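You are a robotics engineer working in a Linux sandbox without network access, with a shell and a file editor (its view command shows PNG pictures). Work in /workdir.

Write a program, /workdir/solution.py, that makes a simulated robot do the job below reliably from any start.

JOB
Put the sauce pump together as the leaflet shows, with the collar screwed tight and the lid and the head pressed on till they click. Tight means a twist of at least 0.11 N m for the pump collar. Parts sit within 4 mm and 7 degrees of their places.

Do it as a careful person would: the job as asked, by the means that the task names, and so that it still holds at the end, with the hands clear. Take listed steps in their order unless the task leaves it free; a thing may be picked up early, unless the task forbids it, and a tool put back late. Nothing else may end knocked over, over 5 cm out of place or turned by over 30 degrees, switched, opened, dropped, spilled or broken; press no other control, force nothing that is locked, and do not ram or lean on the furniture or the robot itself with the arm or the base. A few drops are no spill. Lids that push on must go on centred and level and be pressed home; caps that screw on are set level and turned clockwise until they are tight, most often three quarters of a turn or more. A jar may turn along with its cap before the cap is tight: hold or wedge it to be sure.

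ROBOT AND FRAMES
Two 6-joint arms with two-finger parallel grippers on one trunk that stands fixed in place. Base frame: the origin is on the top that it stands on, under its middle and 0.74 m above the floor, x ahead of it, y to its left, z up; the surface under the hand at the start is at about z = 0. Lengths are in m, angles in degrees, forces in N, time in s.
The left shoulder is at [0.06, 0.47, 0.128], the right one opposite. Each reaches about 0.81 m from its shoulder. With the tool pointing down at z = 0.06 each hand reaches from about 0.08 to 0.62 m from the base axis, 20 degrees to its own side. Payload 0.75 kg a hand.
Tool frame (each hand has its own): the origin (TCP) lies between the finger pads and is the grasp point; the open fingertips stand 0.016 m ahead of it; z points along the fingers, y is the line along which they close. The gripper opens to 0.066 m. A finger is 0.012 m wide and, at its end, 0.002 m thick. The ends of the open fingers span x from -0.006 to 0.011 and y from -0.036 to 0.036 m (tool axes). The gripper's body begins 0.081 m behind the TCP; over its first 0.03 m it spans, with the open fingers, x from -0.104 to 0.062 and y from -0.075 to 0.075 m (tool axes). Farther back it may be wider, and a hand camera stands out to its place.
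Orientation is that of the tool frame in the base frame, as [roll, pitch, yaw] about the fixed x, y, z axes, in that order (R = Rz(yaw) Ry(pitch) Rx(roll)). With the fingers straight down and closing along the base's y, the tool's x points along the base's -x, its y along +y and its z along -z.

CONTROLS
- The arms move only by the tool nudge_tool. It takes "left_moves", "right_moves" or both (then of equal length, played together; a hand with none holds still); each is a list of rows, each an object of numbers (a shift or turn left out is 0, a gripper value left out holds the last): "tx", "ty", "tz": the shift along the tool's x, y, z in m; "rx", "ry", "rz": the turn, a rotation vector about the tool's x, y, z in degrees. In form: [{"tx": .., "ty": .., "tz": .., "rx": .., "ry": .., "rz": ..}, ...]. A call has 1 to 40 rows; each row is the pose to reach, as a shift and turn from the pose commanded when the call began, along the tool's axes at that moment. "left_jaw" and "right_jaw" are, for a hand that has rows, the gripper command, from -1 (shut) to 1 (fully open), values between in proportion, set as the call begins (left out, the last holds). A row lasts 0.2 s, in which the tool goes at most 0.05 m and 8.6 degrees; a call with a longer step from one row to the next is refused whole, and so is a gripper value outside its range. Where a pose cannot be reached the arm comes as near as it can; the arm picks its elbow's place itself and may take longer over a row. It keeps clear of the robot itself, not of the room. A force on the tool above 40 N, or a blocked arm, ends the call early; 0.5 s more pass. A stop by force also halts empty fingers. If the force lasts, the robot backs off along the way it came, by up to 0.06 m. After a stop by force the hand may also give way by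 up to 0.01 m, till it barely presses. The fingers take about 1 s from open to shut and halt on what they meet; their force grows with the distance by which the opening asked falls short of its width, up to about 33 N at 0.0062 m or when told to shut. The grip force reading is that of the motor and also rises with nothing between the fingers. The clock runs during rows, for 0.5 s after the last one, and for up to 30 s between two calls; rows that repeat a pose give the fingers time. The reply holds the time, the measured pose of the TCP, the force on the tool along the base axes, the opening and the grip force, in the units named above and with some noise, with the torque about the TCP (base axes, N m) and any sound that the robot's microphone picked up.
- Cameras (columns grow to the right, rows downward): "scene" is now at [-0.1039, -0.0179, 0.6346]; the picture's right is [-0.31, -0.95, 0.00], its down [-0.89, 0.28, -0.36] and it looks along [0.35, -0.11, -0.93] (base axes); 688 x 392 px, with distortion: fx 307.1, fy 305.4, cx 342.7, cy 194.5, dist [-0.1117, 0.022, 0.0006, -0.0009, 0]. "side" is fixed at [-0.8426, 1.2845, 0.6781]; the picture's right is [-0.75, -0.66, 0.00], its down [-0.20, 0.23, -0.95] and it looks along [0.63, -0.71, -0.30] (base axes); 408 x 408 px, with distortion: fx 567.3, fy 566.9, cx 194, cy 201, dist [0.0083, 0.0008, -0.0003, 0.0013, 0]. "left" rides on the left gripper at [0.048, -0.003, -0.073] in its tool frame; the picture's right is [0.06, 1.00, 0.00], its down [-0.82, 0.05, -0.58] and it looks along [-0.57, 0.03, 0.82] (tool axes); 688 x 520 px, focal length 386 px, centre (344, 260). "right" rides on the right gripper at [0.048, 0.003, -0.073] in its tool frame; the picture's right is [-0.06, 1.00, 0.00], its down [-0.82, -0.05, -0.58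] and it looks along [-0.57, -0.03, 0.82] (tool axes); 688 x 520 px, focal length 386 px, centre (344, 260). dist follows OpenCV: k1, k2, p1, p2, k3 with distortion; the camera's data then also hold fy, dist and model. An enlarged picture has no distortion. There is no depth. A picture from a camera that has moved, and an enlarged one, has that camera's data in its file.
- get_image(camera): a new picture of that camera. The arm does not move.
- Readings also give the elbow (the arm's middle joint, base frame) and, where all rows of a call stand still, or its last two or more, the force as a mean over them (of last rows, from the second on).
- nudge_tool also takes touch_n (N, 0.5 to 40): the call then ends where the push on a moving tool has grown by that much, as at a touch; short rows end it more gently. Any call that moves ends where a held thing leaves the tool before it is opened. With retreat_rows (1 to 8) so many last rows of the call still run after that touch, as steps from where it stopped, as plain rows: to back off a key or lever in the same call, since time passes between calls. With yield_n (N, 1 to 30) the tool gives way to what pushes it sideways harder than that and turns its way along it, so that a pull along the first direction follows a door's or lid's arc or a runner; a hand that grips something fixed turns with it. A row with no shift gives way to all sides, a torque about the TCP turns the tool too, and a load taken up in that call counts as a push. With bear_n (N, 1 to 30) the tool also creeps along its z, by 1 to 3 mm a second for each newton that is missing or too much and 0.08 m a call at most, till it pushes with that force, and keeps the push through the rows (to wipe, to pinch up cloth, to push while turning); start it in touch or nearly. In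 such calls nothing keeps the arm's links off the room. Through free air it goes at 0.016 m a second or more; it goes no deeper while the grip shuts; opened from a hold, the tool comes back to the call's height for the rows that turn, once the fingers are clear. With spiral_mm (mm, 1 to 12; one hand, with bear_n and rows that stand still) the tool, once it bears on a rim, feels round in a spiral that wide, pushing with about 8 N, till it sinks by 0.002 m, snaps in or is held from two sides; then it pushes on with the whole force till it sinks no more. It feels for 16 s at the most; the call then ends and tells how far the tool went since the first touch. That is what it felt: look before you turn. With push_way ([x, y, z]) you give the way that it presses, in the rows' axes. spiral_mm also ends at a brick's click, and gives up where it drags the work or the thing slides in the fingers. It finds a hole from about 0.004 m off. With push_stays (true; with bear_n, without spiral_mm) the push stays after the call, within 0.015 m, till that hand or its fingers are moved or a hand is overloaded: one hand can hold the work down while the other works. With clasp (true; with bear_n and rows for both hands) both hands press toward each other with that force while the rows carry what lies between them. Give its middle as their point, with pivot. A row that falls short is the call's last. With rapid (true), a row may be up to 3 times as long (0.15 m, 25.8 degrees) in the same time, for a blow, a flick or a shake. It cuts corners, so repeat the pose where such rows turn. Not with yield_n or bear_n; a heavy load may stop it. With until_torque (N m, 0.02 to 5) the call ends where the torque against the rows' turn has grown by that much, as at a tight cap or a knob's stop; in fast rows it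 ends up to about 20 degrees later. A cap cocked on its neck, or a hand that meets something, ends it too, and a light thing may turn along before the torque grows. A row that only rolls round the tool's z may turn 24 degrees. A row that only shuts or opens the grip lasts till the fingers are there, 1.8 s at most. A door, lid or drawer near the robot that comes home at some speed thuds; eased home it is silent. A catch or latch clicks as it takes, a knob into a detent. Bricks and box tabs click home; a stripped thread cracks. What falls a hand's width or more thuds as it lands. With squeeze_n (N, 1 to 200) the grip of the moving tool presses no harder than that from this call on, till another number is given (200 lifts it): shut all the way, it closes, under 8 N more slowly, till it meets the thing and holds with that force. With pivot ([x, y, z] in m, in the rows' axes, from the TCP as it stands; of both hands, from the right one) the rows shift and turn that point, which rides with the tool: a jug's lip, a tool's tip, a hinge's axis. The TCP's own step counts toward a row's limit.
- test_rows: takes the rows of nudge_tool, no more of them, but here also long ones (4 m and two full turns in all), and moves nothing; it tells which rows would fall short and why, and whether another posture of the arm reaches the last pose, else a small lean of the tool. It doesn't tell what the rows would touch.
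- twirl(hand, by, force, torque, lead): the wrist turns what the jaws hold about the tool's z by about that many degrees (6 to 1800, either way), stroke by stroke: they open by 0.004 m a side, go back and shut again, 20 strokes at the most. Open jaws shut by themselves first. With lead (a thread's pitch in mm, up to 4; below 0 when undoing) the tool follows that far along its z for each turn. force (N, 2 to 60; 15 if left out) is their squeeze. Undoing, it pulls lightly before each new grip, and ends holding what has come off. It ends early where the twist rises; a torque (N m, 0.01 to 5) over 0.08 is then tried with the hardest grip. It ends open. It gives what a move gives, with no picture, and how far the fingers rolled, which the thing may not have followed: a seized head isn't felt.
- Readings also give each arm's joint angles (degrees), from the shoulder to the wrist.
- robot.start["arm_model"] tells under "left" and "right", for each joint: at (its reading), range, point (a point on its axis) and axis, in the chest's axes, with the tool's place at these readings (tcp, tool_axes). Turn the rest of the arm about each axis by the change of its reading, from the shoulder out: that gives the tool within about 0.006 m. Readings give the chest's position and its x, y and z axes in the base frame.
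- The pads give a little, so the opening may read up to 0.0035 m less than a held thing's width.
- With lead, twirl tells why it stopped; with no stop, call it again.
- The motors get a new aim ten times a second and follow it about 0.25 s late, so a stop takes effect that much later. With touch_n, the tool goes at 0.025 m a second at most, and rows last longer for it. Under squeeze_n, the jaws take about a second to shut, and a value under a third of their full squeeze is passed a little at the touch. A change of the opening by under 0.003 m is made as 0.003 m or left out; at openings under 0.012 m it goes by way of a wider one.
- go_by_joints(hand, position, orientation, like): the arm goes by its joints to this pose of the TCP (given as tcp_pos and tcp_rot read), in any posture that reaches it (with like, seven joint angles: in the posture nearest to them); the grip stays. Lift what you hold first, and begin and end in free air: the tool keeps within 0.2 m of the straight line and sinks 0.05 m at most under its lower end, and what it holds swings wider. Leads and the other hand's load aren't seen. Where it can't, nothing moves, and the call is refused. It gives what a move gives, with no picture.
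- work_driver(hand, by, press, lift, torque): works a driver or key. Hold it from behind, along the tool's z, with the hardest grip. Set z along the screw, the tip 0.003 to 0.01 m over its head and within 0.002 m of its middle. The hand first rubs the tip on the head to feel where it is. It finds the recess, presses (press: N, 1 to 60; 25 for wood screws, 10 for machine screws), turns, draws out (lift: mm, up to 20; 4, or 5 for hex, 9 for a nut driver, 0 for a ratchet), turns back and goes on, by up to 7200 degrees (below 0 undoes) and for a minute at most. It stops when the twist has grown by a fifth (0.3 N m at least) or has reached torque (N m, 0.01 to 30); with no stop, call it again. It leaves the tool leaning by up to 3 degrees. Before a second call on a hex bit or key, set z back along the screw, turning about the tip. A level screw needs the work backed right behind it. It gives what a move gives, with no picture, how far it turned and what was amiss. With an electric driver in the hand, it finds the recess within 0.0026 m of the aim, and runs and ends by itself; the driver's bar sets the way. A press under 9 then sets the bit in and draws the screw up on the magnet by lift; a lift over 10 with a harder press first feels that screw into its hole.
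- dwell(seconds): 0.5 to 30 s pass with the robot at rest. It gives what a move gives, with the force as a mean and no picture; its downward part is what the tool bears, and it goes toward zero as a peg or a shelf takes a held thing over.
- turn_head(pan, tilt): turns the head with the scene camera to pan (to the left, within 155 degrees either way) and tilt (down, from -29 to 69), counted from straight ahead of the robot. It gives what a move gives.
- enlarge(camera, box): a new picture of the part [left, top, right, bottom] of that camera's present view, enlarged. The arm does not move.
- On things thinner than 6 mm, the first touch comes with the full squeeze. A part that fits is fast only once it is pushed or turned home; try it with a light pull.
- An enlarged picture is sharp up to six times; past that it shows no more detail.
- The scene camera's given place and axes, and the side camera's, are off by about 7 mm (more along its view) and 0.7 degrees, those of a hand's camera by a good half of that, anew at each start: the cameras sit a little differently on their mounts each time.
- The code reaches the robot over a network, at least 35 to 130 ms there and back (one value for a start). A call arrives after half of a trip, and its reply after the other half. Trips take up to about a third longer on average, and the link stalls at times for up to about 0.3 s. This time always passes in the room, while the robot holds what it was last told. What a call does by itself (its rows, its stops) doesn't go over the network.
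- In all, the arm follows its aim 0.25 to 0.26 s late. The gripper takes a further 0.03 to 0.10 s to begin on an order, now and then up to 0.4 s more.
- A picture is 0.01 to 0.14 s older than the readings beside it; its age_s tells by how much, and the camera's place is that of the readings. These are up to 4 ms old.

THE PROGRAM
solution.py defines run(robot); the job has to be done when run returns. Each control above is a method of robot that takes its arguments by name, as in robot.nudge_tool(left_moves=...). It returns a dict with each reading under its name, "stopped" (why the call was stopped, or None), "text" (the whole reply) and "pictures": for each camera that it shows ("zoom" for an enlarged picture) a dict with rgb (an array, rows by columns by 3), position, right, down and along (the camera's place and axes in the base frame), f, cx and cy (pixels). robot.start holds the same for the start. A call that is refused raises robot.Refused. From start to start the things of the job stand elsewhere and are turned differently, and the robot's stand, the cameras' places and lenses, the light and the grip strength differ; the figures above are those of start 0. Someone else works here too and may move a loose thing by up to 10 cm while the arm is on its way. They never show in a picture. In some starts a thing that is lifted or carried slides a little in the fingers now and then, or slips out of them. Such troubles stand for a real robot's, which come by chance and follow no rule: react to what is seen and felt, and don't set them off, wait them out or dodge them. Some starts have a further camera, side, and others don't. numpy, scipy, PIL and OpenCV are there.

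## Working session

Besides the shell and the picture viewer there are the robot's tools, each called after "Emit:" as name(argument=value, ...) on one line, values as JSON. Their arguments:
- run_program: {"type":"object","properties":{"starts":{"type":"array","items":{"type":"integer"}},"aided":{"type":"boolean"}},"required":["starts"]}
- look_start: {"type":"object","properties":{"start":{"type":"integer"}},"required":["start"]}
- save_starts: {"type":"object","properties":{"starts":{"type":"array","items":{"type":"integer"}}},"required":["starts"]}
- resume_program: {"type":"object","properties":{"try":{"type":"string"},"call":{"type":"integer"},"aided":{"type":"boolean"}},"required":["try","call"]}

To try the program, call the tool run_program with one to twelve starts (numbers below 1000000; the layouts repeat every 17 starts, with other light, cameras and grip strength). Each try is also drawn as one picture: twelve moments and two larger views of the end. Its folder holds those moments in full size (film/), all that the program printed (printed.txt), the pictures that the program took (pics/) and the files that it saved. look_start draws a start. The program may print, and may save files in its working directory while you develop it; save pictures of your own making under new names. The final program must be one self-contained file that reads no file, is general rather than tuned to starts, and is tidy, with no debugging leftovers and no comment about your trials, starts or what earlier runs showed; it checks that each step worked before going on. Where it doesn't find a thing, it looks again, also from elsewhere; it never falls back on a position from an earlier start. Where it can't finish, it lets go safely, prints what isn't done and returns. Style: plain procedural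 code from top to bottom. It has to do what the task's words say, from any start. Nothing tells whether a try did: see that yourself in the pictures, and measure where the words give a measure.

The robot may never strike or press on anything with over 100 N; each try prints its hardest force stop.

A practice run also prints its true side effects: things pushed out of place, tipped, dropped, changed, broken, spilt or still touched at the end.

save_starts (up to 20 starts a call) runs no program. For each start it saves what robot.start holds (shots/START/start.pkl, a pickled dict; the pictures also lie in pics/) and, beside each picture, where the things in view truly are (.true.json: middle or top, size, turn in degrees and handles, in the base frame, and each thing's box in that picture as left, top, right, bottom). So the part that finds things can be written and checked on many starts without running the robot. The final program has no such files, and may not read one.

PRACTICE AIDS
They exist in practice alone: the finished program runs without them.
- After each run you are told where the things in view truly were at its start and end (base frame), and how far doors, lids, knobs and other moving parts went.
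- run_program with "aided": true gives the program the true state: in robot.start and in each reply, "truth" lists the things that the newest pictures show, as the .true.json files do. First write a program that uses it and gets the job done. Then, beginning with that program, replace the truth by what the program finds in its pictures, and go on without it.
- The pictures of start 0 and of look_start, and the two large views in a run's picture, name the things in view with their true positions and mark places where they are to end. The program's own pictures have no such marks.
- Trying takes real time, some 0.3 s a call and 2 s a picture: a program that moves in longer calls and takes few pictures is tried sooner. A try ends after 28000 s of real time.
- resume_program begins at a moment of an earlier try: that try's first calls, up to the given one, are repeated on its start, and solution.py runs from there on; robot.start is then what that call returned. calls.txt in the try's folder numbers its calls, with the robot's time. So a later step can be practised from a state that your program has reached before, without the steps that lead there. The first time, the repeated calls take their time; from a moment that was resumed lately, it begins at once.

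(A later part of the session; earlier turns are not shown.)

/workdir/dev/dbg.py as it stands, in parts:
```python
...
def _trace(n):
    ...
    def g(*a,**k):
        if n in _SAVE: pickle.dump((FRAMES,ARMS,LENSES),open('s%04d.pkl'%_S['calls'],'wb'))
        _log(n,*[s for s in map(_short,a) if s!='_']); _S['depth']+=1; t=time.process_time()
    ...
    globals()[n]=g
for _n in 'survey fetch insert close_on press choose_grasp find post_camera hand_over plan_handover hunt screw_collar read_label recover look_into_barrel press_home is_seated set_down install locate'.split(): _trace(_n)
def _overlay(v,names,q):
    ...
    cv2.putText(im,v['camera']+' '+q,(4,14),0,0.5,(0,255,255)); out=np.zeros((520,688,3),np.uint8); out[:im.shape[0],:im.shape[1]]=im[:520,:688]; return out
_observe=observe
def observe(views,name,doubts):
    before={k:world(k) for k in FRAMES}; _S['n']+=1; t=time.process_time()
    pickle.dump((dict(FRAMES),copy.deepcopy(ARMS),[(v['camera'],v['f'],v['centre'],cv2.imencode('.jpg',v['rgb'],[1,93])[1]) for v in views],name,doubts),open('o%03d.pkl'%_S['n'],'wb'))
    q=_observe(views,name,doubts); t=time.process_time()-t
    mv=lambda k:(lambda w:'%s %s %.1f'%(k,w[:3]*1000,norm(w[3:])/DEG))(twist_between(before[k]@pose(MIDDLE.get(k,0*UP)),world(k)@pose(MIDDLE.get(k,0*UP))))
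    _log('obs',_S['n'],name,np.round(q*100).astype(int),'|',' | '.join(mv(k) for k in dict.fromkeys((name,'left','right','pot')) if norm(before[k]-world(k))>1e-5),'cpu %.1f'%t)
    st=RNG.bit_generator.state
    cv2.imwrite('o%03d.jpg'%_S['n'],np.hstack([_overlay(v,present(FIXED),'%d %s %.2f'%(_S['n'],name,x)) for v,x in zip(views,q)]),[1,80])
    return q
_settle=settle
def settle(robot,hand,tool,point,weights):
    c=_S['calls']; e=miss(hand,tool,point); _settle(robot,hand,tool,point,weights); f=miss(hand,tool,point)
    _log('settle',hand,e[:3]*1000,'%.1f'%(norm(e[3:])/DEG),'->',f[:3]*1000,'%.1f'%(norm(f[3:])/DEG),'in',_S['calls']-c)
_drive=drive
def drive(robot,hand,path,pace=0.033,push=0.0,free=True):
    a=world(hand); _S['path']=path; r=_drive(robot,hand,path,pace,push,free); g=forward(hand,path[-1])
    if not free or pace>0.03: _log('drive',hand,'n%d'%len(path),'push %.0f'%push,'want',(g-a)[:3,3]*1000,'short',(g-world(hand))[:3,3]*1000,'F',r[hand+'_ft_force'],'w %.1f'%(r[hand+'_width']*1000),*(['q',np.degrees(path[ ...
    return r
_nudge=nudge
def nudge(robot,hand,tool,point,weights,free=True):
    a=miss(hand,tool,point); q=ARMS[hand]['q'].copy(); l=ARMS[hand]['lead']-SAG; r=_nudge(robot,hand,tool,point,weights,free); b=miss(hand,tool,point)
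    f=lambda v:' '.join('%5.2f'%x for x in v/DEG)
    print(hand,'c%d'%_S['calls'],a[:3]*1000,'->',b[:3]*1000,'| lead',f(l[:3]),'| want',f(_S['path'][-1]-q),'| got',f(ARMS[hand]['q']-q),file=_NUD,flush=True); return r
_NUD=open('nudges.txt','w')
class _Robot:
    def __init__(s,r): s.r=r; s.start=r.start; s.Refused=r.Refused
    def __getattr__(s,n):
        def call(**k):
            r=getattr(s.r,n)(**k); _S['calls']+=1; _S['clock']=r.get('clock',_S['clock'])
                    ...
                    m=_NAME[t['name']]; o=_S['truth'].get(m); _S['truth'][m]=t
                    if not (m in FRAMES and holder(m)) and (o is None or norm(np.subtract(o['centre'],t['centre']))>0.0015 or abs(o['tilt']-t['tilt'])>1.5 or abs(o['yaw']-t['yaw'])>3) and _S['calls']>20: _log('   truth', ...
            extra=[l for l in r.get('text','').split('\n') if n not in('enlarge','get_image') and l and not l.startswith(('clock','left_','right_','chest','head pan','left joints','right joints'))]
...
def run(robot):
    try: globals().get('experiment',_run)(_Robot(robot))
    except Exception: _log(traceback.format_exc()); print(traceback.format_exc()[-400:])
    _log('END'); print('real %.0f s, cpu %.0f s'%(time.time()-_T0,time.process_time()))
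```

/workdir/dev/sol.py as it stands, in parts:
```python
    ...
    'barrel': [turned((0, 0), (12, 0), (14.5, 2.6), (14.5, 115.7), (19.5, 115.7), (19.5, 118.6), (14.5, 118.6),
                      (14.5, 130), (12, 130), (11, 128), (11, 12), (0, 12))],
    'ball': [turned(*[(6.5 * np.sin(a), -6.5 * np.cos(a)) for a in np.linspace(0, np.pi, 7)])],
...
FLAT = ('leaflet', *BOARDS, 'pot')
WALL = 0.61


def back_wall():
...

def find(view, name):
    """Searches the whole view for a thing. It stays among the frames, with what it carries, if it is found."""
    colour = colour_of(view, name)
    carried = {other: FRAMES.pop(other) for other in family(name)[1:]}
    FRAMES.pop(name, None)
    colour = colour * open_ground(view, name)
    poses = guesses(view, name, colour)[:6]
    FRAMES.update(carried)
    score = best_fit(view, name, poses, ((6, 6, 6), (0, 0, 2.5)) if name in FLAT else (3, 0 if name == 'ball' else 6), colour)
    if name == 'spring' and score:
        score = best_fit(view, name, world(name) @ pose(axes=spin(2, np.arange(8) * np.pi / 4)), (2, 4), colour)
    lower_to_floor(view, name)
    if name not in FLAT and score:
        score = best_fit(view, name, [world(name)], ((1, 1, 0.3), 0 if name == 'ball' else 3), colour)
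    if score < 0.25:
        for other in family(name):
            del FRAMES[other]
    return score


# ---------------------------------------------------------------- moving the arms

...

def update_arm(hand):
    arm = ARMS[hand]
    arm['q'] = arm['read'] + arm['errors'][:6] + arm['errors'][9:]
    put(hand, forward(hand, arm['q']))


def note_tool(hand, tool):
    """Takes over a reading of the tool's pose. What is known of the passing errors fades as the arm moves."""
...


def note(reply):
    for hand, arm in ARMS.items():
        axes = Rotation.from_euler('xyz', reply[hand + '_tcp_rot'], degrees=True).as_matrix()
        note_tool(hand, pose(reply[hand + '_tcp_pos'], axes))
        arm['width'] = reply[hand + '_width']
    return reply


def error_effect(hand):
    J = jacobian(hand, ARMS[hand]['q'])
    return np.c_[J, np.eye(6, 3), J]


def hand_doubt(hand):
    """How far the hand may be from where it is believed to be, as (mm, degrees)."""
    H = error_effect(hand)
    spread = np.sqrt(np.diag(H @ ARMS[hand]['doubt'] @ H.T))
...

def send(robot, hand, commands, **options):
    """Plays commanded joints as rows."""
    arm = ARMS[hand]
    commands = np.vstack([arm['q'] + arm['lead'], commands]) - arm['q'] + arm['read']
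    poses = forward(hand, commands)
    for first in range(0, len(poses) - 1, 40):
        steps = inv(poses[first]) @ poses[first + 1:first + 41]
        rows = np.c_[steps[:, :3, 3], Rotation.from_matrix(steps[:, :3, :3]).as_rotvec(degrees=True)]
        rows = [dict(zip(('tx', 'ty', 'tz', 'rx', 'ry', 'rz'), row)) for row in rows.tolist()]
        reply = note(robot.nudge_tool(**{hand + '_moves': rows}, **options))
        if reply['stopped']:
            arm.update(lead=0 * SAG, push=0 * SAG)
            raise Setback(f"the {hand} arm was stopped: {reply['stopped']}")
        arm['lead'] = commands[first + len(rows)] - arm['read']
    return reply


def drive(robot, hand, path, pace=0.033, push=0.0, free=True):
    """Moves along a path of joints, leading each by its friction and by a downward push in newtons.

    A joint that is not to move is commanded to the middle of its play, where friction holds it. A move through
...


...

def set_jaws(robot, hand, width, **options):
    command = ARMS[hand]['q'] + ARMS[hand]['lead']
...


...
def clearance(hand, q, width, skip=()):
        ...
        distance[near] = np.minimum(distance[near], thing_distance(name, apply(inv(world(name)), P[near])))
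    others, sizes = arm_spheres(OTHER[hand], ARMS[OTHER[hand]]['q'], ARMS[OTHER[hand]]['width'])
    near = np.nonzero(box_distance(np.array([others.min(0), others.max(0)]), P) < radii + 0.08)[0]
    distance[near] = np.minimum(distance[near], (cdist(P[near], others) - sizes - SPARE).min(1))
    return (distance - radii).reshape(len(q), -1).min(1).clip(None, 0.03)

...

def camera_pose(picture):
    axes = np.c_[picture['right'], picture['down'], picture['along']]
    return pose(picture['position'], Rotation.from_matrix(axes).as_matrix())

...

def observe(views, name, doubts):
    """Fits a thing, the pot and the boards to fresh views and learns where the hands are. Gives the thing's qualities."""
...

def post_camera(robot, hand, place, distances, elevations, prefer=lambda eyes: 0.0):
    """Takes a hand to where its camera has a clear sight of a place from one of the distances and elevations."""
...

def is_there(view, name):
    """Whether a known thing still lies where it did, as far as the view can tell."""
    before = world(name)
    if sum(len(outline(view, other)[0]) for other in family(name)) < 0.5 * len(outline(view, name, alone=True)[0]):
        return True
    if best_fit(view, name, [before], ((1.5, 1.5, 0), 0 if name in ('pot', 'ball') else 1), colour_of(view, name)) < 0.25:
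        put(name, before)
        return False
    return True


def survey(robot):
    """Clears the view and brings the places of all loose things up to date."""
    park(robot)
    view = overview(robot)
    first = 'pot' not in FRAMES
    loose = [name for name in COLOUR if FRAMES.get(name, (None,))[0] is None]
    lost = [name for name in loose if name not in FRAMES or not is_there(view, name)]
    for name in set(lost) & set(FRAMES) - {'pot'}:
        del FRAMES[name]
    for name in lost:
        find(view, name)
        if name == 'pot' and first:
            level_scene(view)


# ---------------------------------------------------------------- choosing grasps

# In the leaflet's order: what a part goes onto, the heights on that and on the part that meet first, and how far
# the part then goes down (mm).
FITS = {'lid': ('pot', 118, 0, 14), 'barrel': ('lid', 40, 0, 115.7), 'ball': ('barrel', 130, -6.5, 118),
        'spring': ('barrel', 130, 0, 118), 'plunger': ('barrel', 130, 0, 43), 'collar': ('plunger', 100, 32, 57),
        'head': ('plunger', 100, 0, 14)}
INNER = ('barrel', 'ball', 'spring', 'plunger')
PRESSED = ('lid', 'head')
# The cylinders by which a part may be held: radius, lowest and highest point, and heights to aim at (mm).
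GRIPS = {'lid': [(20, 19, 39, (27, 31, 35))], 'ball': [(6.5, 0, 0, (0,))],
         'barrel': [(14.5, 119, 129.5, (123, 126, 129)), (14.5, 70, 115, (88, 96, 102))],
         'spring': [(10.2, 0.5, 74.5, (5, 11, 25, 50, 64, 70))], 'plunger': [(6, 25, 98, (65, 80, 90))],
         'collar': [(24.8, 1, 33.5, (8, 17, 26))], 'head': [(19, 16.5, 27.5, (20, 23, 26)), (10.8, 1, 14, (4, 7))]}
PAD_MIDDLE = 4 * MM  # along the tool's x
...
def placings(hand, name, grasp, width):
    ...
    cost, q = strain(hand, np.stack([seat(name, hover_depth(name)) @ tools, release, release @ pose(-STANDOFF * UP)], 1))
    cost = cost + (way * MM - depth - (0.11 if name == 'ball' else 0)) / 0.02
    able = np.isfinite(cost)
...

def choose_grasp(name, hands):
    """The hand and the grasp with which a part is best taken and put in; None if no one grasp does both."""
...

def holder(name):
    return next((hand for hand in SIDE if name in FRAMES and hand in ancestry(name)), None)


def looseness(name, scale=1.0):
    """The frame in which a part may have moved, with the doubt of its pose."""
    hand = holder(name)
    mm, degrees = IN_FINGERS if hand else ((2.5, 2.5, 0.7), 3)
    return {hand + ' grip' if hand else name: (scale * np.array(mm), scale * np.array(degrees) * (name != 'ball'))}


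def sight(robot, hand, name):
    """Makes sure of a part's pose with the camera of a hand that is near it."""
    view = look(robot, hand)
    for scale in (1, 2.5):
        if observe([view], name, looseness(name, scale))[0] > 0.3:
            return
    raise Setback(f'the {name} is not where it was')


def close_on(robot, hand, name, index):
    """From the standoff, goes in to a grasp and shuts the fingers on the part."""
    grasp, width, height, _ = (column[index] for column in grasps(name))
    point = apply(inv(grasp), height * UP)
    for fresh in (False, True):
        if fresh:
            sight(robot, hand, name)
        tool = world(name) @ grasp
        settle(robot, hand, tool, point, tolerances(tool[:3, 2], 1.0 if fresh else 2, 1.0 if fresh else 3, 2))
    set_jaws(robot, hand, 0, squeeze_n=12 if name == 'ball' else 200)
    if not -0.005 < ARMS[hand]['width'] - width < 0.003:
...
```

View /workdir/tmp/a.png

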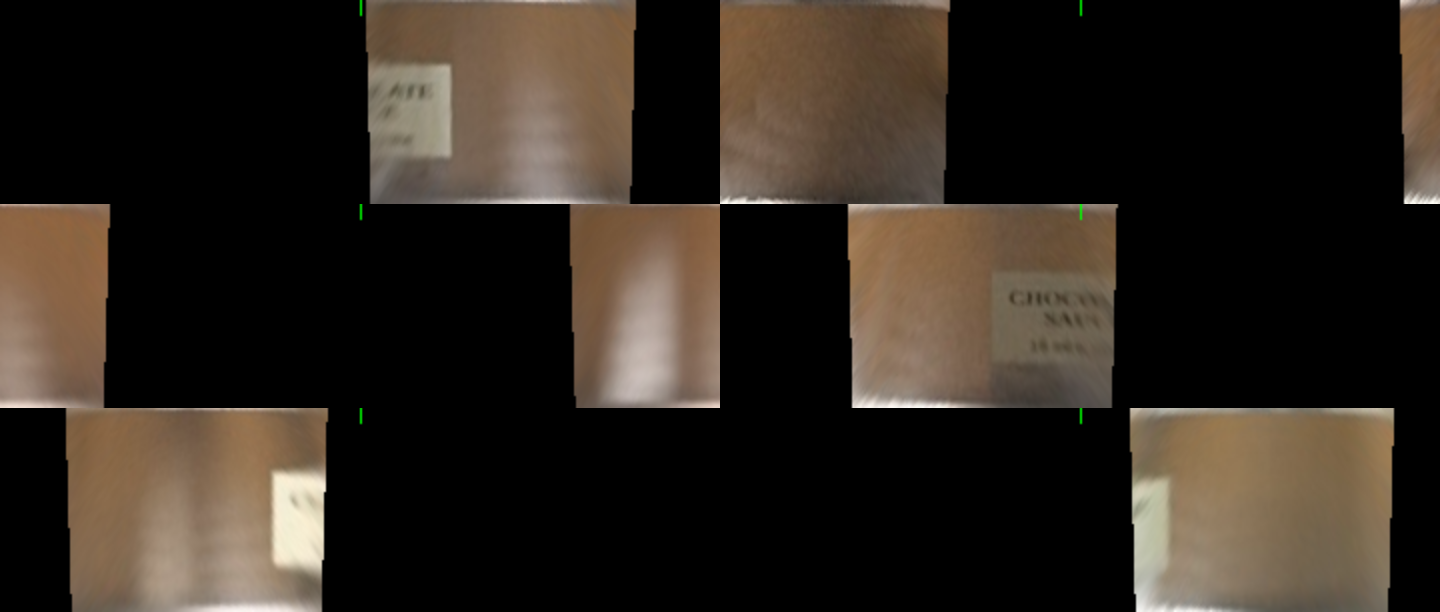

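```bash
cd /workdir
python3 - <<'E'
def sub(f,a,b,c=1):
    s=open(f).read(); assert a in s,(f,a); open(f,'w').write(s.replace(a,b,c))
def cut(f,a,b,new):
    s=open(f).read(); i=s.index(a); j=s.index(b,i) if b else len(s); open(f,'w').write(s[:i]+new+s[j:])
sub('src/10_geometry.py',"(11, 128), (11, 12), (0, 12))]","(11, 128), (11, 5), (0, 5))]")
cut('src/40_find.py','def find(view, name):',None,'''def find(view, name):
    """Searches the whole view for a thing, with what it carries, and tells whether it was found."""
    before, colour = dict(FRAMES), colour_of(view, name)
    carried = {other: FRAMES.pop(other) for other in family(name)[1:]}
    FRAMES.pop(name, None)
    colour = colour * open_ground(view, name)
    poses = guesses(view, name, colour)[:6]
    FRAMES.update(carried)
    score = best_fit(view, name, poses, ((6, 6, 6), (0, 0, 2.5)) if name in FLAT else (3, 0 if name == 'ball' else 6), colour)
    if name == 'spring' and score:
        score = best_fit(view, name, world(name) @ pose(axes=spin(2, np.arange(8) * np.pi / 4)), (2, 4), colour)
    lower_to_floor(view, name)
    if name not in FLAT and score:
        score = best_fit(view, name, [world(name)], ((1, 1, 0.3), 0 if name == 'ball' else 3), colour)
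    if score < LIKE_ENOUGH:
        del FRAMES[name]
        FRAMES.update(before)
    return score >= LIKE_ENOUGH


''')
sub('src/40_find.py','WALL = 0.61\n','WALL = 0.61\nLIKE_ENOUGH = 0.25\n')
cut('src/50_motion.py','def note_tool(','def error_effect','''def note(reply):
    """Takes over the readings of a reply. What is known of an arm's passing errors fades as it moves."""
    for hand, arm in ARMS.items():
        axes = Rotation.from_euler('xyz', reply[hand + '_tcp_rot'], degrees=True).as_matrix()
        read = inverse(hand, pose(reply[hand + '_tcp_pos'] + arm['errors'][6:9], axes))
        moved = read - arm.get('read', read)
        kept = np.r_[np.ones(9), np.full(6, np.exp(-norm(moved * [1, 1, 1, 0.5, 0.5, 0.03]) / 0.8))]
        arm['doubt'] = arm['doubt'] * np.outer(kept, kept) + np.diag(np.r_[LASTING, PASSING] ** 2 * (1 - kept ** 2))
        arm.update(read=read, errors=arm['errors'] * kept, lead=arm['lead'] - moved, width=reply[hand + '_width'])
        update_arm(hand)
    if any(word in reply['text'] for word in ('snap', 'click')):
        CLICKED.update(name for hand in SIDE for name in family(hand))
    return reply


''')
sub('src/50_motion.py','''

def update_arm''','''CLICKED = set()  # the parts that were held while a click was heard


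def update_arm''')
cut('src/50_motion.py','def send(','def drive(','''def send(robot, hand, commands, **options):
    """Plays commanded joints as rows. A stop is a setback, unless it was asked for."""
    arm = ARMS[hand]
    commands = np.vstack([arm['q'] + arm['lead'], commands]) - arm['q'] + arm['read']
    poses = forward(hand, commands)
    for first in range(0, len(poses) - 1, 40):
        steps = inv(poses[first]) @ poses[first + 1:first + 41]
        rows = np.c_[steps[:, :3, 3], Rotation.from_matrix(steps[:, :3, :3]).as_rotvec(degrees=True)]
        rows = [dict(zip(('tx', 'ty', 'tz', 'rx', 'ry', 'rz'), row)) for row in rows.tolist()]
        reply = note(robot.nudge_tool(**{hand + '_moves': rows}, **options))
        arm['lead'] = commands[first + len(rows)] - arm['read']
        if reply['stopped']:
            arm.update(lead=0 * SAG, push=0 * SAG)
            if 'until_torque' not in options:
                raise Setback(f"the {hand} arm was stopped: {reply['stopped']}")
            break
    return reply


''')
sub('src/50_motion.py','''def set_jaws(''','''def roll(robot, hand, degrees, step, **options):
    """Turns the last joint alone, clockwise as the hand sees it, by so many degrees a row."""
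    angles = np.linspace(0, degrees * DEG, 2 + int(abs(degrees) / step))[1:, None]
    return send(robot, hand, ARMS[hand]['q'] + ARMS[hand]['lead'] + angles * np.eye(6)[5], **options)


def set_jaws(''')
cut('src/60_look.py','def observe(','def post_camera','''def holder(name):
    return next((hand for hand in SIDE if name in FRAMES and hand in ancestry(name)), None)


def observe(views, name, doubt=(0, 0), others=()):
    """Fits a thing, the pot and the boards to fresh views, and learns where the hands are.

    The thing may be off by its doubt or, if that fits clearly better, by four times as much. A held thing slides
    about the point that is gripped. The result tells how well each thing showed in each view.
    """
    hands = [hand for hand in SIDE if hand == holder(name) or any(hand in ancestry(view['camera']) for view in views)]
    anchors = [other for other in ('pot', *BOARDS) if other in FRAMES and other != name]
    groups = [[other for other in family(anchor) if other not in family(name)] for anchor in anchors] + [family(name)]
    doubts = {**{anchor: ((1.5, 1.5, 0), (0, 0, 0.5 * (anchor != 'pot'))) for anchor in anchors},
              **{hand: hand_doubt(hand) for hand in hands}, 'scene camera': (0.5, 0.05), **dict(others)}
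    loose, before = holder(name) + ' grip' if holder(name) else name, dict(FRAMES)
    quality = fit(views, groups, {**doubts, loose: doubt})
    nearby = dict(FRAMES)
    FRAMES.update(before)
    wide = fit(views, groups, {**doubts, loose: [4 * np.array(part) for part in doubt]})
    if np.nansum(wide - quality) > 0.06 * len(views):
        quality = wide
    else:
        FRAMES.update(nearby)
    for hand in hands:
        learn(hand)
    return dict(zip([*anchors, name], np.nan_to_num(quality.T)))


''')
cut('src/60_look.py','def is_there(',None,'''def is_there(view, name):
    """Whether a known thing still lies where it did, as far as the view can tell."""
    before = world(name)
    if sum(len(outline(view, other)[0]) for other in family(name)) < 0.5 * len(outline(view, name, alone=True)[0]):
        return True
    doubt = (1.5, 1.5, 0), 0 if name in ('pot', 'ball') else 1
    if best_fit(view, name, [before], doubt, colour_of(view, name)) < LIKE_ENOUGH:
        put(name, before)
        return False
    return True


def survey(robot):
    """Clears the view and brings the places of all loose things up to date."""
    park(robot)
    view = overview(robot)
    first = 'pot' not in FRAMES
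    loose = [name for name in COLOUR if FRAMES.get(name, (None,))[0] is None]
    lost = [name for name in loose if name not in FRAMES or not is_there(view, name)]
    for name in set(lost) & set(FRAMES) - {'pot', 'leaflet'}:
        del FRAMES[name]
    for name in lost:
        if not find(view, name) and name == 'pot':
            hunt(robot, name)
        if name == 'pot' and first:
            level_scene(view)


def hunt(robot, name):
    """Searches for a thing with the hands' cameras, first where the scene camera cannot see."""
    spots = np.c_[tuple(grid(np.arange(-0.06, back_wall() - 0.04, 0.02), np.arange(-0.52, 0.53, 0.02), 0.016))]
    spots = spots[np.min([thing_distance(other, apply(inv(world(other)), spots)) for other in present()], 0) > 0.005]
    odds = (0.15 + hidden(spots, world('scene camera')[:3, 3])) * np.exp(-(norm(spots - (0.22, 0, 0), axis=1) / 0.3) ** 2)
    nearness = np.exp(-(cdist(spots, spots) / 0.07) ** 2)
    for _ in range(14):
        best = (nearness @ odds).argmax()
        for hand in sorted(SIDE, key=lambda hand: -SIDE[hand] * spots[best, 1]):
            travel(robot, OTHER[hand], parked(OTHER[hand]))
            if post_camera(robot, hand, spots[best], (0.26, 0.32), (55, 70, 85), lambda eyes: -2 * eyes[:, 0]):
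                view = look(robot, hand)
                if 'pot' in FRAMES and name != 'pot':
                    observe([view], 'pot', SHIFTED)
                if find(view, name):
                    return
                pixels = project(view, spots)
                inside = np.all((pixels > 40) & (pixels < view['size'] - 40), 1)
                odds[inside & ~hidden(spots, world(view['camera'])[:3, 3])] *= 0.1
                break
        odds *= 1 - 0.7 * nearness[best]
    raise Setback(f'the {name} is nowhere to be seen')


def read_label(robot):
    """Turns the frame of the pot so that its x axis points through the middle of the label."""
    middle = apply(world('pot'), 0.07 * UP)
    views = [look(robot, 'scene', middle, 0.1)]
    for hand in SIDE:
        side = unit(np.array([0.5, 0.87 * SIDE[hand], 0]))
        post_camera(robot, hand, middle, (0.24, 0.3), (25, 35, 45), lambda eyes: -3 * unit((eyes - middle) * [1, 1, 0]) @ side)
        views.append(look(robot, hand, middle, 0.16))
        observe(views[-1:], 'pot', SHIFTED)
        views[-1]['camera'] = hand + ' view'
        put(hand + ' view', world(hand + ' camera'))
        travel(robot, hand, parked(hand))
    put('pot', pose(world('pot')[:3, 3], spin(2, label_direction(views))))


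def label_direction(views):
    """The steel mirrors the wood of the table, the label does not: its top edge is a step in colour."""
    angles = np.arange(360) * DEG
    outward = np.c_[np.cos(angles), np.sin(angles), 0 * angles]
    evidence = np.zeros(360)
    for view in views:
        eye, warmth = world(view['camera'])[:3, 3], []
        for height in (0.079, 0.082, 0.089, 0.092):
            P = world('pot')[:3, 3] + 0.048 * outward + height * UP
            column, row = project(view, P).round().astype(int).clip(0, view['size'] - 1).T
            red, green, _ = view['smooth'][row, column].T
            warmth.append(red / green)
        facing = (outward * unit(eye - P)).sum(1) * ~hidden(P + 0.001 * outward - 0.007 * UP, eye, SIDE)
        evidence += ramp(facing, 0.15, 0.5) * (ramp(np.array([-1, -1, 1, 1]) @ warmth / 2, 0.01, 0.06) - 0.5)
    return angles[((np.cos(angles[:, None] - angles) > np.cos(44.5 * DEG)) @ evidence).argmax()]


''')
sub('src/60_look.py','''

def camera_pose''','''# How far a thing may have gone unnoticed, as (mm, degrees): the pot, a loose part, a held part along the tool's axes.
SHIFTED = (1.5, 1.5, 0), 0
LOOSE = (2.5, 2.5, 0.7), 3
IN_FINGERS = (1.5, 0.3, 1.5), (0.7, 3, 0.7)


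def camera_pose''')
cut('src/70_grasp.py',"FITS = {","INNER",'''FITS = {'lid': ('pot', 118, 0, 14), 'barrel': ('lid', 40, 0, 115.4), 'ball': ('barrel', 130, -6.5, 124.5),
        'spring': ('barrel', 130, 0, 107.5), 'plunger': ('barrel', 130, 0, 32.5), 'collar': ('plunger', 100, 32, 58),
        'head': ('plunger', 100, 0, 15)}
''')
sub('src/70_grasp.py',"(0.11 if name == 'ball' else 0)","(0.116 if name == 'ball' else 0)")
cut('src/70_grasp.py','def choose_grasp(',None,'''def plan_handover(giver, name, grasp, width):
    """For a part in one hand: the other hand's grasp, and the pose of the part at which the two meet; or None."""
    taker, known = OTHER[giver], {}
    tools, widths, _, costs = grasps(name)
    retreat = pose(-np.array([0, 0.015, STANDOFF])[:, None] * UP)

    def swept(tool, opened):
        spheres = hand_spheres(opened)
        return apply(tool @ retreat, spheres[:, :3]).reshape(-1, 3), np.tile(spheres[:, 3], len(retreat))

    mine, sizes = swept(grasp, width + 0.008)
    options = []
    for index in RNG.permutation(len(tools))[:500]:
        theirs, radii = swept(tools[index], opening(widths[index]))
        gap = (cdist(mine, theirs) - sizes[:, None] - radii).min()
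        if gap > 4 * MM:
            options.append((costs[index] + 6 * MM / gap, index))
    options = [(cost + placing_cost(taker, name, index, known), index) for cost, index in sorted(options)[:120]]
    meetings = pose(RNG.uniform((0.15, -0.25, 0.08), (0.42, 0.25, 0.36), (20000, 3)), Rotation.random(20000, RNG).as_matrix())
    giving, held = strain(giver, meetings[:, None] @ grasp @ retreat)
    able = np.isfinite(giving)
    meetings, giving, held = meetings[able], giving[able], held[able]
    for cost, index in sorted(options)[:12]:
        taking, q = strain(taker, meetings[:, None] @ tools[index] @ retreat)
        effort = cost + giving + taking + 2 * meetings[:, 2, 3]
        for i in np.argsort(effort)[:min(60, np.isfinite(effort).sum())]:
            if min(clearance(giver, held[i], width, (name, taker)).min(),
                   clearance(taker, q[i], FULL_WIDTH, (name, giver)).min()) > 0.029:
                return index, meetings[i]
    return None


def choose_grasp(name, hands):
    """The hand and the grasp with which to take a part: one that also puts it in or, failing that, can pass it on."""
    best, known = (np.inf, None), {}
    costs = {hand: picking_costs(hand, name) for hand in hands}
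    ranked = sorted((cost, hand, index) for hand in hands for index, cost in enumerate(costs[hand]) if np.isfinite(cost))
    for cost, hand, index in ranked:
        if cost + 0.3 > best[0]:
            break
        best = min(best, (cost + placing_cost(hand, name, index, known), (hand, index)), key=lambda pair: pair[0])
    if best[1]:
        return best[1]
    tools, widths, _, _ = grasps(name)
    for _, hand, index in ranked[:60:3]:
        if plan_handover(hand, name, tools[index], widths[index]):
            return hand, index
    raise Setback(f'no grasp of the {name} is within reach')


''')
sub('src/55_paths.py','''    others, sizes = arm_spheres(OTHER[hand], ARMS[OTHER[hand]]['q'], ARMS[OTHER[hand]]['width'])
    near = np.nonzero(box_distance(np.array([others.min(0), others.max(0)]), P) < radii + 0.08)[0]
    distance[near] = np.minimum(distance[near], (cdist(P[near], others) - sizes - SPARE).min(1))
''','''    if OTHER[hand] not in skip:
        others, sizes = arm_spheres(OTHER[hand], ARMS[OTHER[hand]]['q'], ARMS[OTHER[hand]]['width'])
        near = np.nonzero(box_distance(np.array([others.min(0), others.max(0)]), P) < radii + 0.08)[0]
        distance[near] = np.minimum(distance[near], (cdist(P[near], others) - sizes - SPARE).min(1))
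''')
E
cat > src/80_take.py <<'E'
# ---------------------------------------------------------------- taking and letting go

SEEN = 0.3  # the share of its edges that a thing shows at the least when it is where it was fitted


def doubt_of(name):
    mm, degrees = IN_FINGERS if holder(name) else LOOSE
    return mm, 0 if name == 'ball' else degrees


def grip_of(name):
    """The pose of the tool in the frame of the part that it holds."""
    return inv(world(name)) @ world(holder(name))


def is_over_pot(name):
    return norm((world(name)[:3, 3] - world('pot')[:3, 3])[:2]) < 0.04 and world(name)[2, 3] > 0.02


def sight(robot, hand, name):
    """Makes sure of a part's pose with the camera of a hand that is near it."""
    views = [look(robot, camera) for camera in dict.fromkeys([holder(name) or hand, hand])]
    if observe(views, name, doubt_of(name))[name][-1] < SEEN:
        if not holder(name):
            del FRAMES[name]
        raise Setback(f'the {name} is not where it was')


def close_on(robot, hand, name, index):
    """From the standoff, goes in to a grasp and shuts the fingers on the part."""
    grasp, width, height, _ = (column[index] for column in grasps(name))
    point = apply(inv(grasp), height * UP)
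    set_jaws(robot, hand, opening(width))
    settle(robot, hand, world(name) @ grasp @ pose(-0.8 * STANDOFF * UP), point, tolerances(UP, 3, 3, 3))
    for tolerance in (2, 1):
        tool = world(name) @ grasp
        settle(robot, hand, tool, point, tolerances(tool[:3, 2], tolerance, 1.5 * tolerance, 2.5))
        if tolerance > 1:
            sight(robot, hand, name)
    set_jaws(robot, hand, 0, squeeze_n=12 if name == 'ball' else 200)
    if not -0.005 < ARMS[hand]['width'] - width < 0.003:
        raise Setback(f'the fingers did not close on the {name}')
    point = apply(inv(world(hand)) @ world(name), height * UP)
    put(hand + ' grip', world(hand) @ pose(point), hand)
    put(name, world(name), hand + ' grip')
    put(hand + ' grip', world(hand) @ pose(point * [1, 0, 1]), hand)


def lift(robot, name):
    """Raises a held part straight up till it is clear of what it stood on or in."""
    hand, low = holder(name), apply(world(name), SKIN[name])[:, 2].min()
    top = max(apply(world(other), SKIN[other])[:, 2].max() for other in family('pot'))
    rise = top + 0.02 - low if is_over_pot(name) else STANDOFF + 0.01 - low
    if rise > 0.005:
        settle(robot, hand, pose(rise * UP) @ world(hand), 0 * UP, tolerances(UP, 6, 6, 5))


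def let_go(robot, hand):
    """Opens the fingers a little and draws them back along their length."""
    set_jaws(robot, hand, ARMS[hand]['width'] + 0.009)
    drive(robot, hand, straight(hand, world(hand) @ pose(-STANDOFF * UP)), 0.012)


def fetch(robot, name):
    """Picks a part up from where it lies. The grasp is chosen anew after each look from close by."""
    hands = SIDE
    for looked in (False, True, True, True):
        hand, index = choose_grasp(name, hands)
        standoff = world(name) @ grasps(name)[0][index] @ pose(-STANDOFF * UP)
        gap = twist_between(world(hand), standoff)
        if looked and norm(gap[:3]) < 0.02 and norm(gap[3:]) < 10 * DEG:
            break
        travel(robot, hand, inverse(hand, standoff))
        sight(robot, hand, name)
        hands = [hand]
    close_on(robot, hand, name, index)
    lift(robot, name)
    sight(robot, hand, name)


def hand_over(robot, name):
    """Passes a part to the other hand, which takes it so that it can be put in."""
    giver = holder(name)
    taker, plan = OTHER[giver], plan_handover(giver, name, grip_of(name), ARMS[giver]['width'])
    if not plan:
        set_down(robot, name)
        raise Setback(f'the {name} had to be taken anew')
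    index, meeting = plan
    travel(robot, taker, parked(taker))
    travel(robot, giver, inverse(giver, meeting @ grip_of(name)))
    for distance in (2 * STANDOFF, STANDOFF):
        q = inverse(taker, world(name) @ grasps(name)[0][index] @ pose(-distance * UP))
        if joint_margin(q) > 0:
            travel(robot, taker, q)
            sight(robot, taker, name)
    close_on(robot, taker, name, index)
    let_go(robot, giver)
    travel(robot, giver, parked(giver))
    sight(robot, taker, name)


def set_down(robot, name):
    """Lays a held part on an open spot of the table."""
    hand = holder(name)
    poses = pose(RNG.uniform((0.1, -0.4, 0), (0.42, 0.4, 0), (1500, 3)), spin(2, RNG.uniform(0, 2 * np.pi, 1500)))
    resting = np.array([*resting_axes(name), world(name)[:3, :3]])
    poses = poses @ pose(axes=resting[RNG.integers(len(resting), size=1500)])
    poses[:, 2, 3] = 3 * MM - apply(poses, SKIN[name])[..., 2].min(1)
    tools = poses @ grip_of(name)
    cost, q = strain(hand, np.stack([pose(STANDOFF * UP) @ tools, tools, tools @ pose(-STANDOFF * UP)], 1))
    cost = cost + 1 - poses[:, 2, 2]
    for i in np.argsort(cost)[:np.isfinite(cost).sum()]:
        flat = floor_distance(apply(poses[i], SKIN[name])).min() > 2.9 * MM
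        if flat and clearance(hand, q[i], ARMS[hand]['width'] + 0.009).min() > 4 * MM and clearance(hand, q[i, :1], FULL_WIDTH) > 0.025:
            travel(robot, hand, q[i, 0])
            sight(robot, hand, name)
            settle(robot, hand, poses[i] @ grip_of(name), 0 * UP, tolerances(UP, 5, 2, 4))
            put(name, world(name))
            return let_go(robot, hand)
    raise Setback(f'there is no room to put the {name} down')


E
cat > src/85_insert.py <<'E'
# ---------------------------------------------------------------- putting in

GAP = 5 * MM  # at which a part is lined up above its place
TIGHT_HEIGHT = 26.3 * MM  # of the screwed collar above the lid
WRIST_FRICTION = 0.11
TWIST = 0.22  # N m, twice what is asked for


def mouth_of(name):
    return apply(world(FITS[name][0]), FITS[name][1] * MM * UP)


def views_of_mouth(robot, name, cameras):
    return [look(robot, camera, mouth_of(name), 0.09 if name == 'lid' else 0.06) for camera in cameras]


def post_viewer(robot, hand, name):
    """Sets a free hand to watch the place of a part from the side; gives the cameras that now see it."""
    place = mouth_of(name) + GAP * UP
    ahead = unit((place - world('scene camera')[:3, 3]) * [1, 1, 0])
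    posted = post_camera(robot, hand, place, (0.19, 0.24), (15, 25, 35), lambda eyes: 0.8 * np.abs(unit(eyes - place) @ ahead))
    return ['scene'] + [hand] * posted


def watch(robot, name, cameras):
    """Brings the poses of a held part and of its place up to date."""
    guide = FITS[name][0]
    wobble = {} if guide == 'pot' else {guide: ((0.5, 0.5, 0.7), (0.3, 0.3, 0))}
    shown = observe(views_of_mouth(robot, name, cameras), name, doubt_of(name), wobble)
    if shown[name].max() < SEEN:
        raise Setback(f'the {name} is not seen in the fingers')
    if np.sort(shown['pot'])[-2] < SEEN:
        raise Setback('the pot is not where it was')


def aim(name, turn, depth):
    """The pose of the tool for a depth of the held part, and the part's nose in the tool's frame."""
    upright = inv(turn @ grip_of(name))
    return seat(name, depth) @ inv(upright), apply(upright, FITS[name][2] * MM * UP)


def line_up(robot, name, turn, cameras):
    """Brings the nose of a held part exactly over its place, looking again after each move."""
    hand = holder(name)
    for _ in range(7):
        watch(robot, name, cameras)
        error = miss(hand, *aim(name, turn, -GAP))
        if norm(error[:2]) < 1.1 * MM and abs(error[2]) < 3.5 * MM and norm(error[3:5]) < 2 * DEG:
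            return
        if error[2] < -0.012:
            settle(robot, hand, *aim(name, turn, -GAP - 0.007), tolerances(UP, 2, 3, 2))
        else:
            settle(robot, hand, *aim(name, turn, -GAP), tolerances(UP, 0.7, 2.5, 2))
    raise Setback(f'the {name} could not be lined up')


def sink(robot, name, turn, depth):
    """Lowers a held part to a depth. The arm is soft, so a part that catches is not pushed hard."""
    hand, (tool, nose) = holder(name), aim(name, turn, depth)
    if miss(hand, tool, nose)[2] < -0.016:
        drive(robot, hand, straight(hand, tool), 0.005)
    for _ in range(3):
        if miss(hand, tool, nose)[2] > -0.003 or nudge(robot, hand, tool, nose, tolerances(UP, 0.4, 2, 2))[hand + '_ft_force'][2] > 14:
            break
    if miss(hand, tool, nose)[2] < -0.0045:
        raise Setback(f'the {name} does not go in')


def press(robot, name):
    """Pushes a held part straight down, ever harder, till it clicks."""
    hand = holder(name)
    start = world(hand)
    for push in np.arange(6, 46, 2.5):
        tool = pose(np.r_[start[:2, 3], world(hand)[2, 3]], start[:3, :3])
        if name in CLICKED or drive(robot, hand, [inverse(hand, tool)], push=push, free=False)[hand + '_ft_force'][2] > 33:
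            break
    drive(robot, hand, [ARMS[hand]['q']], free=False)
    if name not in CLICKED:
        raise Setback(f'the {name} did not click')


def insert(robot, name):
    """Lines a held part up with its place, lowers it and lets go."""
    for _ in range(2):
        hand = holder(name)
        cost, depths = placings(hand, name, grip_of(name), ARMS[hand]['width'])
        if np.isfinite(cost.min()):
            break
        hand_over(robot, name)
    else:
        raise Setback(f'the {name} cannot be put in as it is held')
    turn, last = turns(name)[cost.argmin()], depths[cost.argmin()]
    travel(robot, hand, inverse(hand, aim(name, turn, hover_depth(name))[0]))
    cameras = [hand, *post_viewer(robot, OTHER[hand], name)]
    line_up(robot, name, turn, cameras)
    CLICKED.discard(name)
    sink(robot, name, turn, min(7 * MM, last))
    if name in PRESSED:
        press(robot, name)
    elif last > 10 * MM:
        for depth in np.linspace(7 * MM, last, 2 + int(last / 0.026))[1:]:
            watch(robot, name, cameras)
            sink(robot, name, turn, depth)
    put(name, world(name))
    let_go(robot, hand)


def is_seated(robot, name):
    """Looks whether a part that was let go over the pot sits in its place. If not, it is a loose thing again."""
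    guide, _, _, way = FITS[name]
    hand = min(SIDE, key=lambda hand: norm(world(hand)[:3, 3] - mouth_of(name)))
    home = seat(name, way * MM)
    if name in ('ball', 'spring'):
        travel(robot, OTHER[hand], parked(OTHER[hand]))
        post_camera(robot, hand, mouth_of(name), (0.13, 0.16, 0.2), (89,))
        observe([look(robot, hand)], 'pot', SHIFTED)
        views, doubt = [look(robot, hand, mouth_of(name), 0.02)], (0.5, 0)
    else:
        views, doubt = views_of_mouth(robot, name, [hand, *post_viewer(robot, OTHER[hand], name)]), ((0.7, 0.7, 2.5), 1.2)
    put(name, home, 'lid' if name == 'collar' else guide)
    shown = observe(views, name, doubt)[name].max() > SEEN or name in ('ball', 'spring')
    off = twist_between(home, world(name))
    if shown and norm(off[:3]) < 2.5 * MM and lean(world(name)) < 4 * DEG and (name in CLICKED or name not in PRESSED):
        return True
    put(name, world(name))
    if not shown:
        del FRAMES[name]
    return False


def screw_collar(robot):
    """Takes the collar from straight above and turns it clockwise, stroke by stroke, till it is tight."""
    tools = world('lid') @ pose(0.06 * UP) @ pose(axes=spin(2, np.arange(0, 360, 10) * DEG) @ spin(1, np.pi))
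    options = []
    for hand in SIDE:
        cost, q = strain(hand, np.stack([tools @ pose(-STANDOFF * UP), tools], 1))
        options += [(cost[i] + abs(q[i, 0, 5] + 50 * DEG), hand, i) for i in np.nonzero(np.isfinite(cost))[0]]
    if not options:
        raise Setback('the collar is out of reach')
    _, hand, i = min(options)
    travel(robot, OTHER[hand], parked(OTHER[hand]))
    set_jaws(robot, hand, FULL_WIDTH)
    travel(robot, hand, inverse(hand, tools[i] @ pose(-STANDOFF * UP)))
    tight = False
    for _ in range(16):
        for tolerance in (2.5, 1):
            views = [look(robot, hand), look(robot, 'scene', mouth_of('barrel'), 0.09)]
            if observe(views, 'collar', ((0.3, 0.3, 1), (0.5, 0.5, 0)))['collar'].max() < SEEN:
                raise Setback('the collar is not where it was')
            tool = pose(apply(world('lid'), 0.06 * UP), tools[i, :3, :3])
            near = norm(miss(hand, tool, 0 * UP)[:3]) < 0.008
            if not tight:
                settle(robot, hand, tool, 0 * UP, tolerances(UP, 1 if near else 2.5, 3, 2))
            if near:
                break
        height = world('collar')[2, 3] - world('lid')[2, 3]
        if tight and height < TIGHT_HEIGHT + 1.5 * MM:
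            return let_go(robot, hand)
        start = ARMS[hand]['q'][5]
        set_jaws(robot, hand, 0, squeeze_n=200)
        drive(robot, hand, [ARMS[hand]['q']], push=6, free=False)
        tight = bool(roll(robot, hand, 98, 2.5, until_torque=0.15)['stopped'])
        if tight:
            tight = any(-roll(robot, hand, 0.7, 1)[hand + '_moment'][2] * -1 > WRIST_FRICTION + TWIST for _ in range(12))
        drive(robot, hand, [ARMS[hand]['q']], free=False)
        set_jaws(robot, hand, 0.06)
        roll(robot, hand, (start - ARMS[hand]['q'][5]) / DEG, 12)
    raise Setback('the collar does not get tight')


E
rm src/80_steps.py
cat > src/90_run.py <<'E'
# ---------------------------------------------------------------- the job

ATTEMPTS = 7


def get_bearings(robot):
    """Finds all things, and shows the pot to each hand's camera to learn the errors of that arm."""
    for hand in SIDE:
        drive(robot, hand, [parked(hand)])
    survey(robot)
    for hand in SIDE:
        post_camera(robot, hand, apply(world('pot'), 0.06 * UP), (0.33,), (45, 55, 65))
        observe([look(robot, hand)], 'pot', SHIFTED)


def install(robot, name):
    """One go at a part, from wherever it now is."""
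    if name in FRAMES and not holder(name) and is_over_pot(name) and is_seated(robot, name):
        return
    survey(robot)
    if name == 'head':
        read_label(robot)
    if name not in FRAMES:
        hunt(robot, name)
    if not holder(name):
        fetch(robot, name)
    insert(robot, name)
    if not is_seated(robot, name):
        raise Setback(f'the {name} does not sit in its place')


def tighten(robot):
    survey(robot)
    screw_collar(robot)


def recover(robot):
    """After a setback: feels what each hand still holds, and takes the hands out of tight places."""
    note(robot.dwell(seconds=1.5))
    for hand in SIDE:
        for name in family(hand):
            if ARMS[hand]['width'] < 0.005 or name in CLICKED:
                put(name, world(name))
                if not is_over_pot(name):
                    del FRAMES[name]
    for hand in sorted(SIDE, key=lambda hand: len(family(hand))):
        if family(hand):
            lift(robot, family(hand)[0])
        elif clearance(hand, ARMS[hand]['q'][None], ARMS[hand]['width'])[0] < 0.012:
            let_go(robot, hand)


def persist(robot, step, *arguments):
    """Tries a step till it has worked; tells whether it did."""
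    for attempt in range(ATTEMPTS):
        for action in ([lambda: recover(robot)] if attempt else []) + [None]:
            try:
                if action is None:
                    step(robot, *arguments)
                    return True
                action()
            except (Setback, robot.Refused) as trouble:
                print(f'Setback: {trouble}')
    return False


def clear_away(robot):
    """Puts down whatever is still held and takes both hands away from the work."""
    for hand in SIDE:
        for name in family(hand):
            set_down(robot, name)
    park(robot)


def run(robot):
    get_ready(robot)
    steps = [('finding the things', get_bearings)] + [(f'putting in the {name}', install, name) for name in FITS]
    steps.insert(-1, ('tightening the collar', tighten))
    while steps and persist(robot, *steps[0][1:]):
        steps.pop(0)
    if steps:
        persist(robot, recover)
    persist(robot, clear_away)
    print('Not done: ' + ', '.join(step[0] for step in steps) if steps else 'The sauce pump is put together.')
E
python3 - <<'E'
s=open('/workdir/dev/dbg.py').read()
a=s.index('_observe=observe'); b=s.index('_settle=settle')
s=s[:a]+'''_observe=observe
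def observe(views,name,doubt=(0,0),others=()):
    before={k:world(k) for k in FRAMES}; _S['n']+=1; t=time.process_time()
    pickle.dump((dict(FRAMES),copy.deepcopy(ARMS),[(v['camera'],v['f'],v['centre'],cv2.imencode('.jpg',v['rgb'],[1,93])[1]) for v in views],name,(doubt,others)),open('o%03d.pkl'%_S['n'],'wb'))
    Q=_observe(views,name,doubt,others); q=Q[name]; t=time.process_time()-t
    mv=lambda k:(lambda w:'%s %s %.1f'%(k,w[:3]*1000,norm(w[3:])/DEG))(twist_between(before[k]@pose(MIDDLE.get(k,0*UP)),world(k)@pose(MIDDLE.get(k,0*UP))))
    tr=_S['truth'].get(name); err='' if not tr or name=='head' else 'err %s'%((apply(world(name),MIDDLE[name])-tr['centre'])*1000)
    _log('obs',_S['n'],name,np.round(q*100).astype(int),'pot',np.round(Q.get('pot',0*q)*100).astype(int),'|',' | '.join(mv(k) for k in dict.fromkeys((name,'left','right','pot')) if k in before and norm(before[k]-world(k))>1e-5),err)
    cv2.imwrite('o%03d.jpg'%_S['n'],np.hstack([_overlay(v,present(FIXED),'%d %s %.2f'%(_S['n'],name,x)) for v,x in zip(views,q)]),[1,80])
    return Q
_best_fit=best_fit
def best_fit(view,name,*a):
    r=_best_fit(view,name,*a); _S['score']=r; return r
_find=find
def find(view,name):
    r=_find(view,name); tr=_S['truth'].get(name)
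    _log('find',name,r,'%.2f'%_S['score'],*([apply(world(name),MIDDLE[name])*1000,'lean %.0f'%(lean(world(name))/DEG)] if r else []),*(['true',tr['centre'],tr['tilt']] if tr else []))
    if not r or view['camera']!='scene camera': _S['n']+=1; pickle.dump((dict(FRAMES),copy.deepcopy(ARMS),[(view['camera'],view['f'],view['centre'],cv2.imencode('.jpg',view['rgb'],[1,93])[1])],name,None),open('o%03d.pkl'%_S['n'],'wb')); _log('  saved',_S['n'])
    return r
_label=label_direction
def label_direction(views):
    r=_label(views); _S['n']+=1; pickle.dump((dict(FRAMES),copy.deepcopy(ARMS),[(v['camera'],v['f'],v['centre'],cv2.imencode('.jpg',v['rgb'],[1,93])[1]) for v in views],'label',None),open('o%03d.pkl'%_S['n'],'wb'))
    _log('LABEL',_S['n'],'%.0f'%(r/DEG),'true',_S['truth'].get('pot',{'yaw':np.nan})['yaw']-90); return r
_roll=roll
def roll(robot,hand,degrees,step,**o):
    r=_roll(robot,hand,degrees,step,**o); t=_S['truth']
    if degrees>0: _log('roll %.1f q6 %.1f'%(degrees,ARMS[hand]['q'][5]/DEG),'M',r[hand+'_moment'],*(['collar',t['collar']['centre'][2],t['collar']['yaw'],'lid',t['lid']['yaw'],'pot',t['pot']['yaw']] if t else []))
    return r
'''+s[b:]
s=s.replace("'survey fetch insert close_on press choose_grasp find post_camera hand_over plan_handover hunt screw_collar read_label recover look_into_barrel press_home is_seated set_down install locate'","'survey fetch insert close_on press choose_grasp hand_over plan_handover hunt screw_collar read_label recover is_seated set_down install sink line_up clear_away lift'")
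s=s.replace("pickle.dump((FRAMES,ARMS,LENSES)","pickle.dump((FRAMES,ARMS,LENSES,CLICKED)")
s=s.replace("    if not free or pace>0.03: _log(","    if push or pace>0.03 and free: _log(")
s=s.replace("if not (m in FRAMES and holder(m)) and","if m not in ('ball','spring','collar') and not (m in FRAMES and holder(m)) and")
s=s.replace("print(traceback.format_exc()[-400:])","print(traceback.format_exc()[-200:])")
s=s.replace("    _log('END');","    _log('FINAL',*['%s %s y%s t%s;'%(k,t['centre'],t['yaw'],t['tilt']) for k,t in _S['truth'].items()]); _log('END');")
open('/workdir/dev/dbg.py','w').write(s)
E
sed -i "s/tight = any(-roll(robot, hand, 0.7, 1)\[hand + '_moment'\]\[2\] \* -1 >/tight = any(roll(robot, hand, 0.7, 1)[hand + '_moment'][2] >/" src/85_insert.py
python3 build.py dbg && python3 -m pyflakes dev/sol.py 2>&1 | head; python3 -c "import solution"; rm -f log.txt nudges.txt; cat dev/t9.py
```

```text
python3.13: No module named pyflakes
from t3 import *
for s in map(int,sys.argv[1:]):
    v=load(s)
    for n in COLOUR:
        find(v,n)
        if n=='pot': level_scene(v)
    for n in FITS:
        t=time.time()
        if n in FRAMES:
            c=choose_grasp(n,SIDE)
            if c:
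                h,i=c; G,w,hh,co=(a[i] for a in grasps(n)); pc,d=placings(h,n,G,w); T=world(n)@G; P=turns(n)[pc.argmin()]@G
                print(s,n,len(grasps(n)[0]),h,'theta %.0f h %.0f depth %.1f | pick tilt %.0f cost %.2f/%.2f | place tilt %.0f cost %.2f drop %.0f  %.1fs'%(180-np.degrees(lean(G)),hh*1000,apply(inv(G),hh*UP)[2]*1000,180-np.degrees(lean(T)),co,picking_costs(h,n)[i],180-np.degrees(lean(P)),pc.min(),FITS[n][3]-d[pc.argmin()]*1000,time.time()-t))
            else: print(s,n,'NONE %.1fs'%(time.time()-t))
        put(n,seat(n,FITS[n][3]*MM),FITS[n][0])
```

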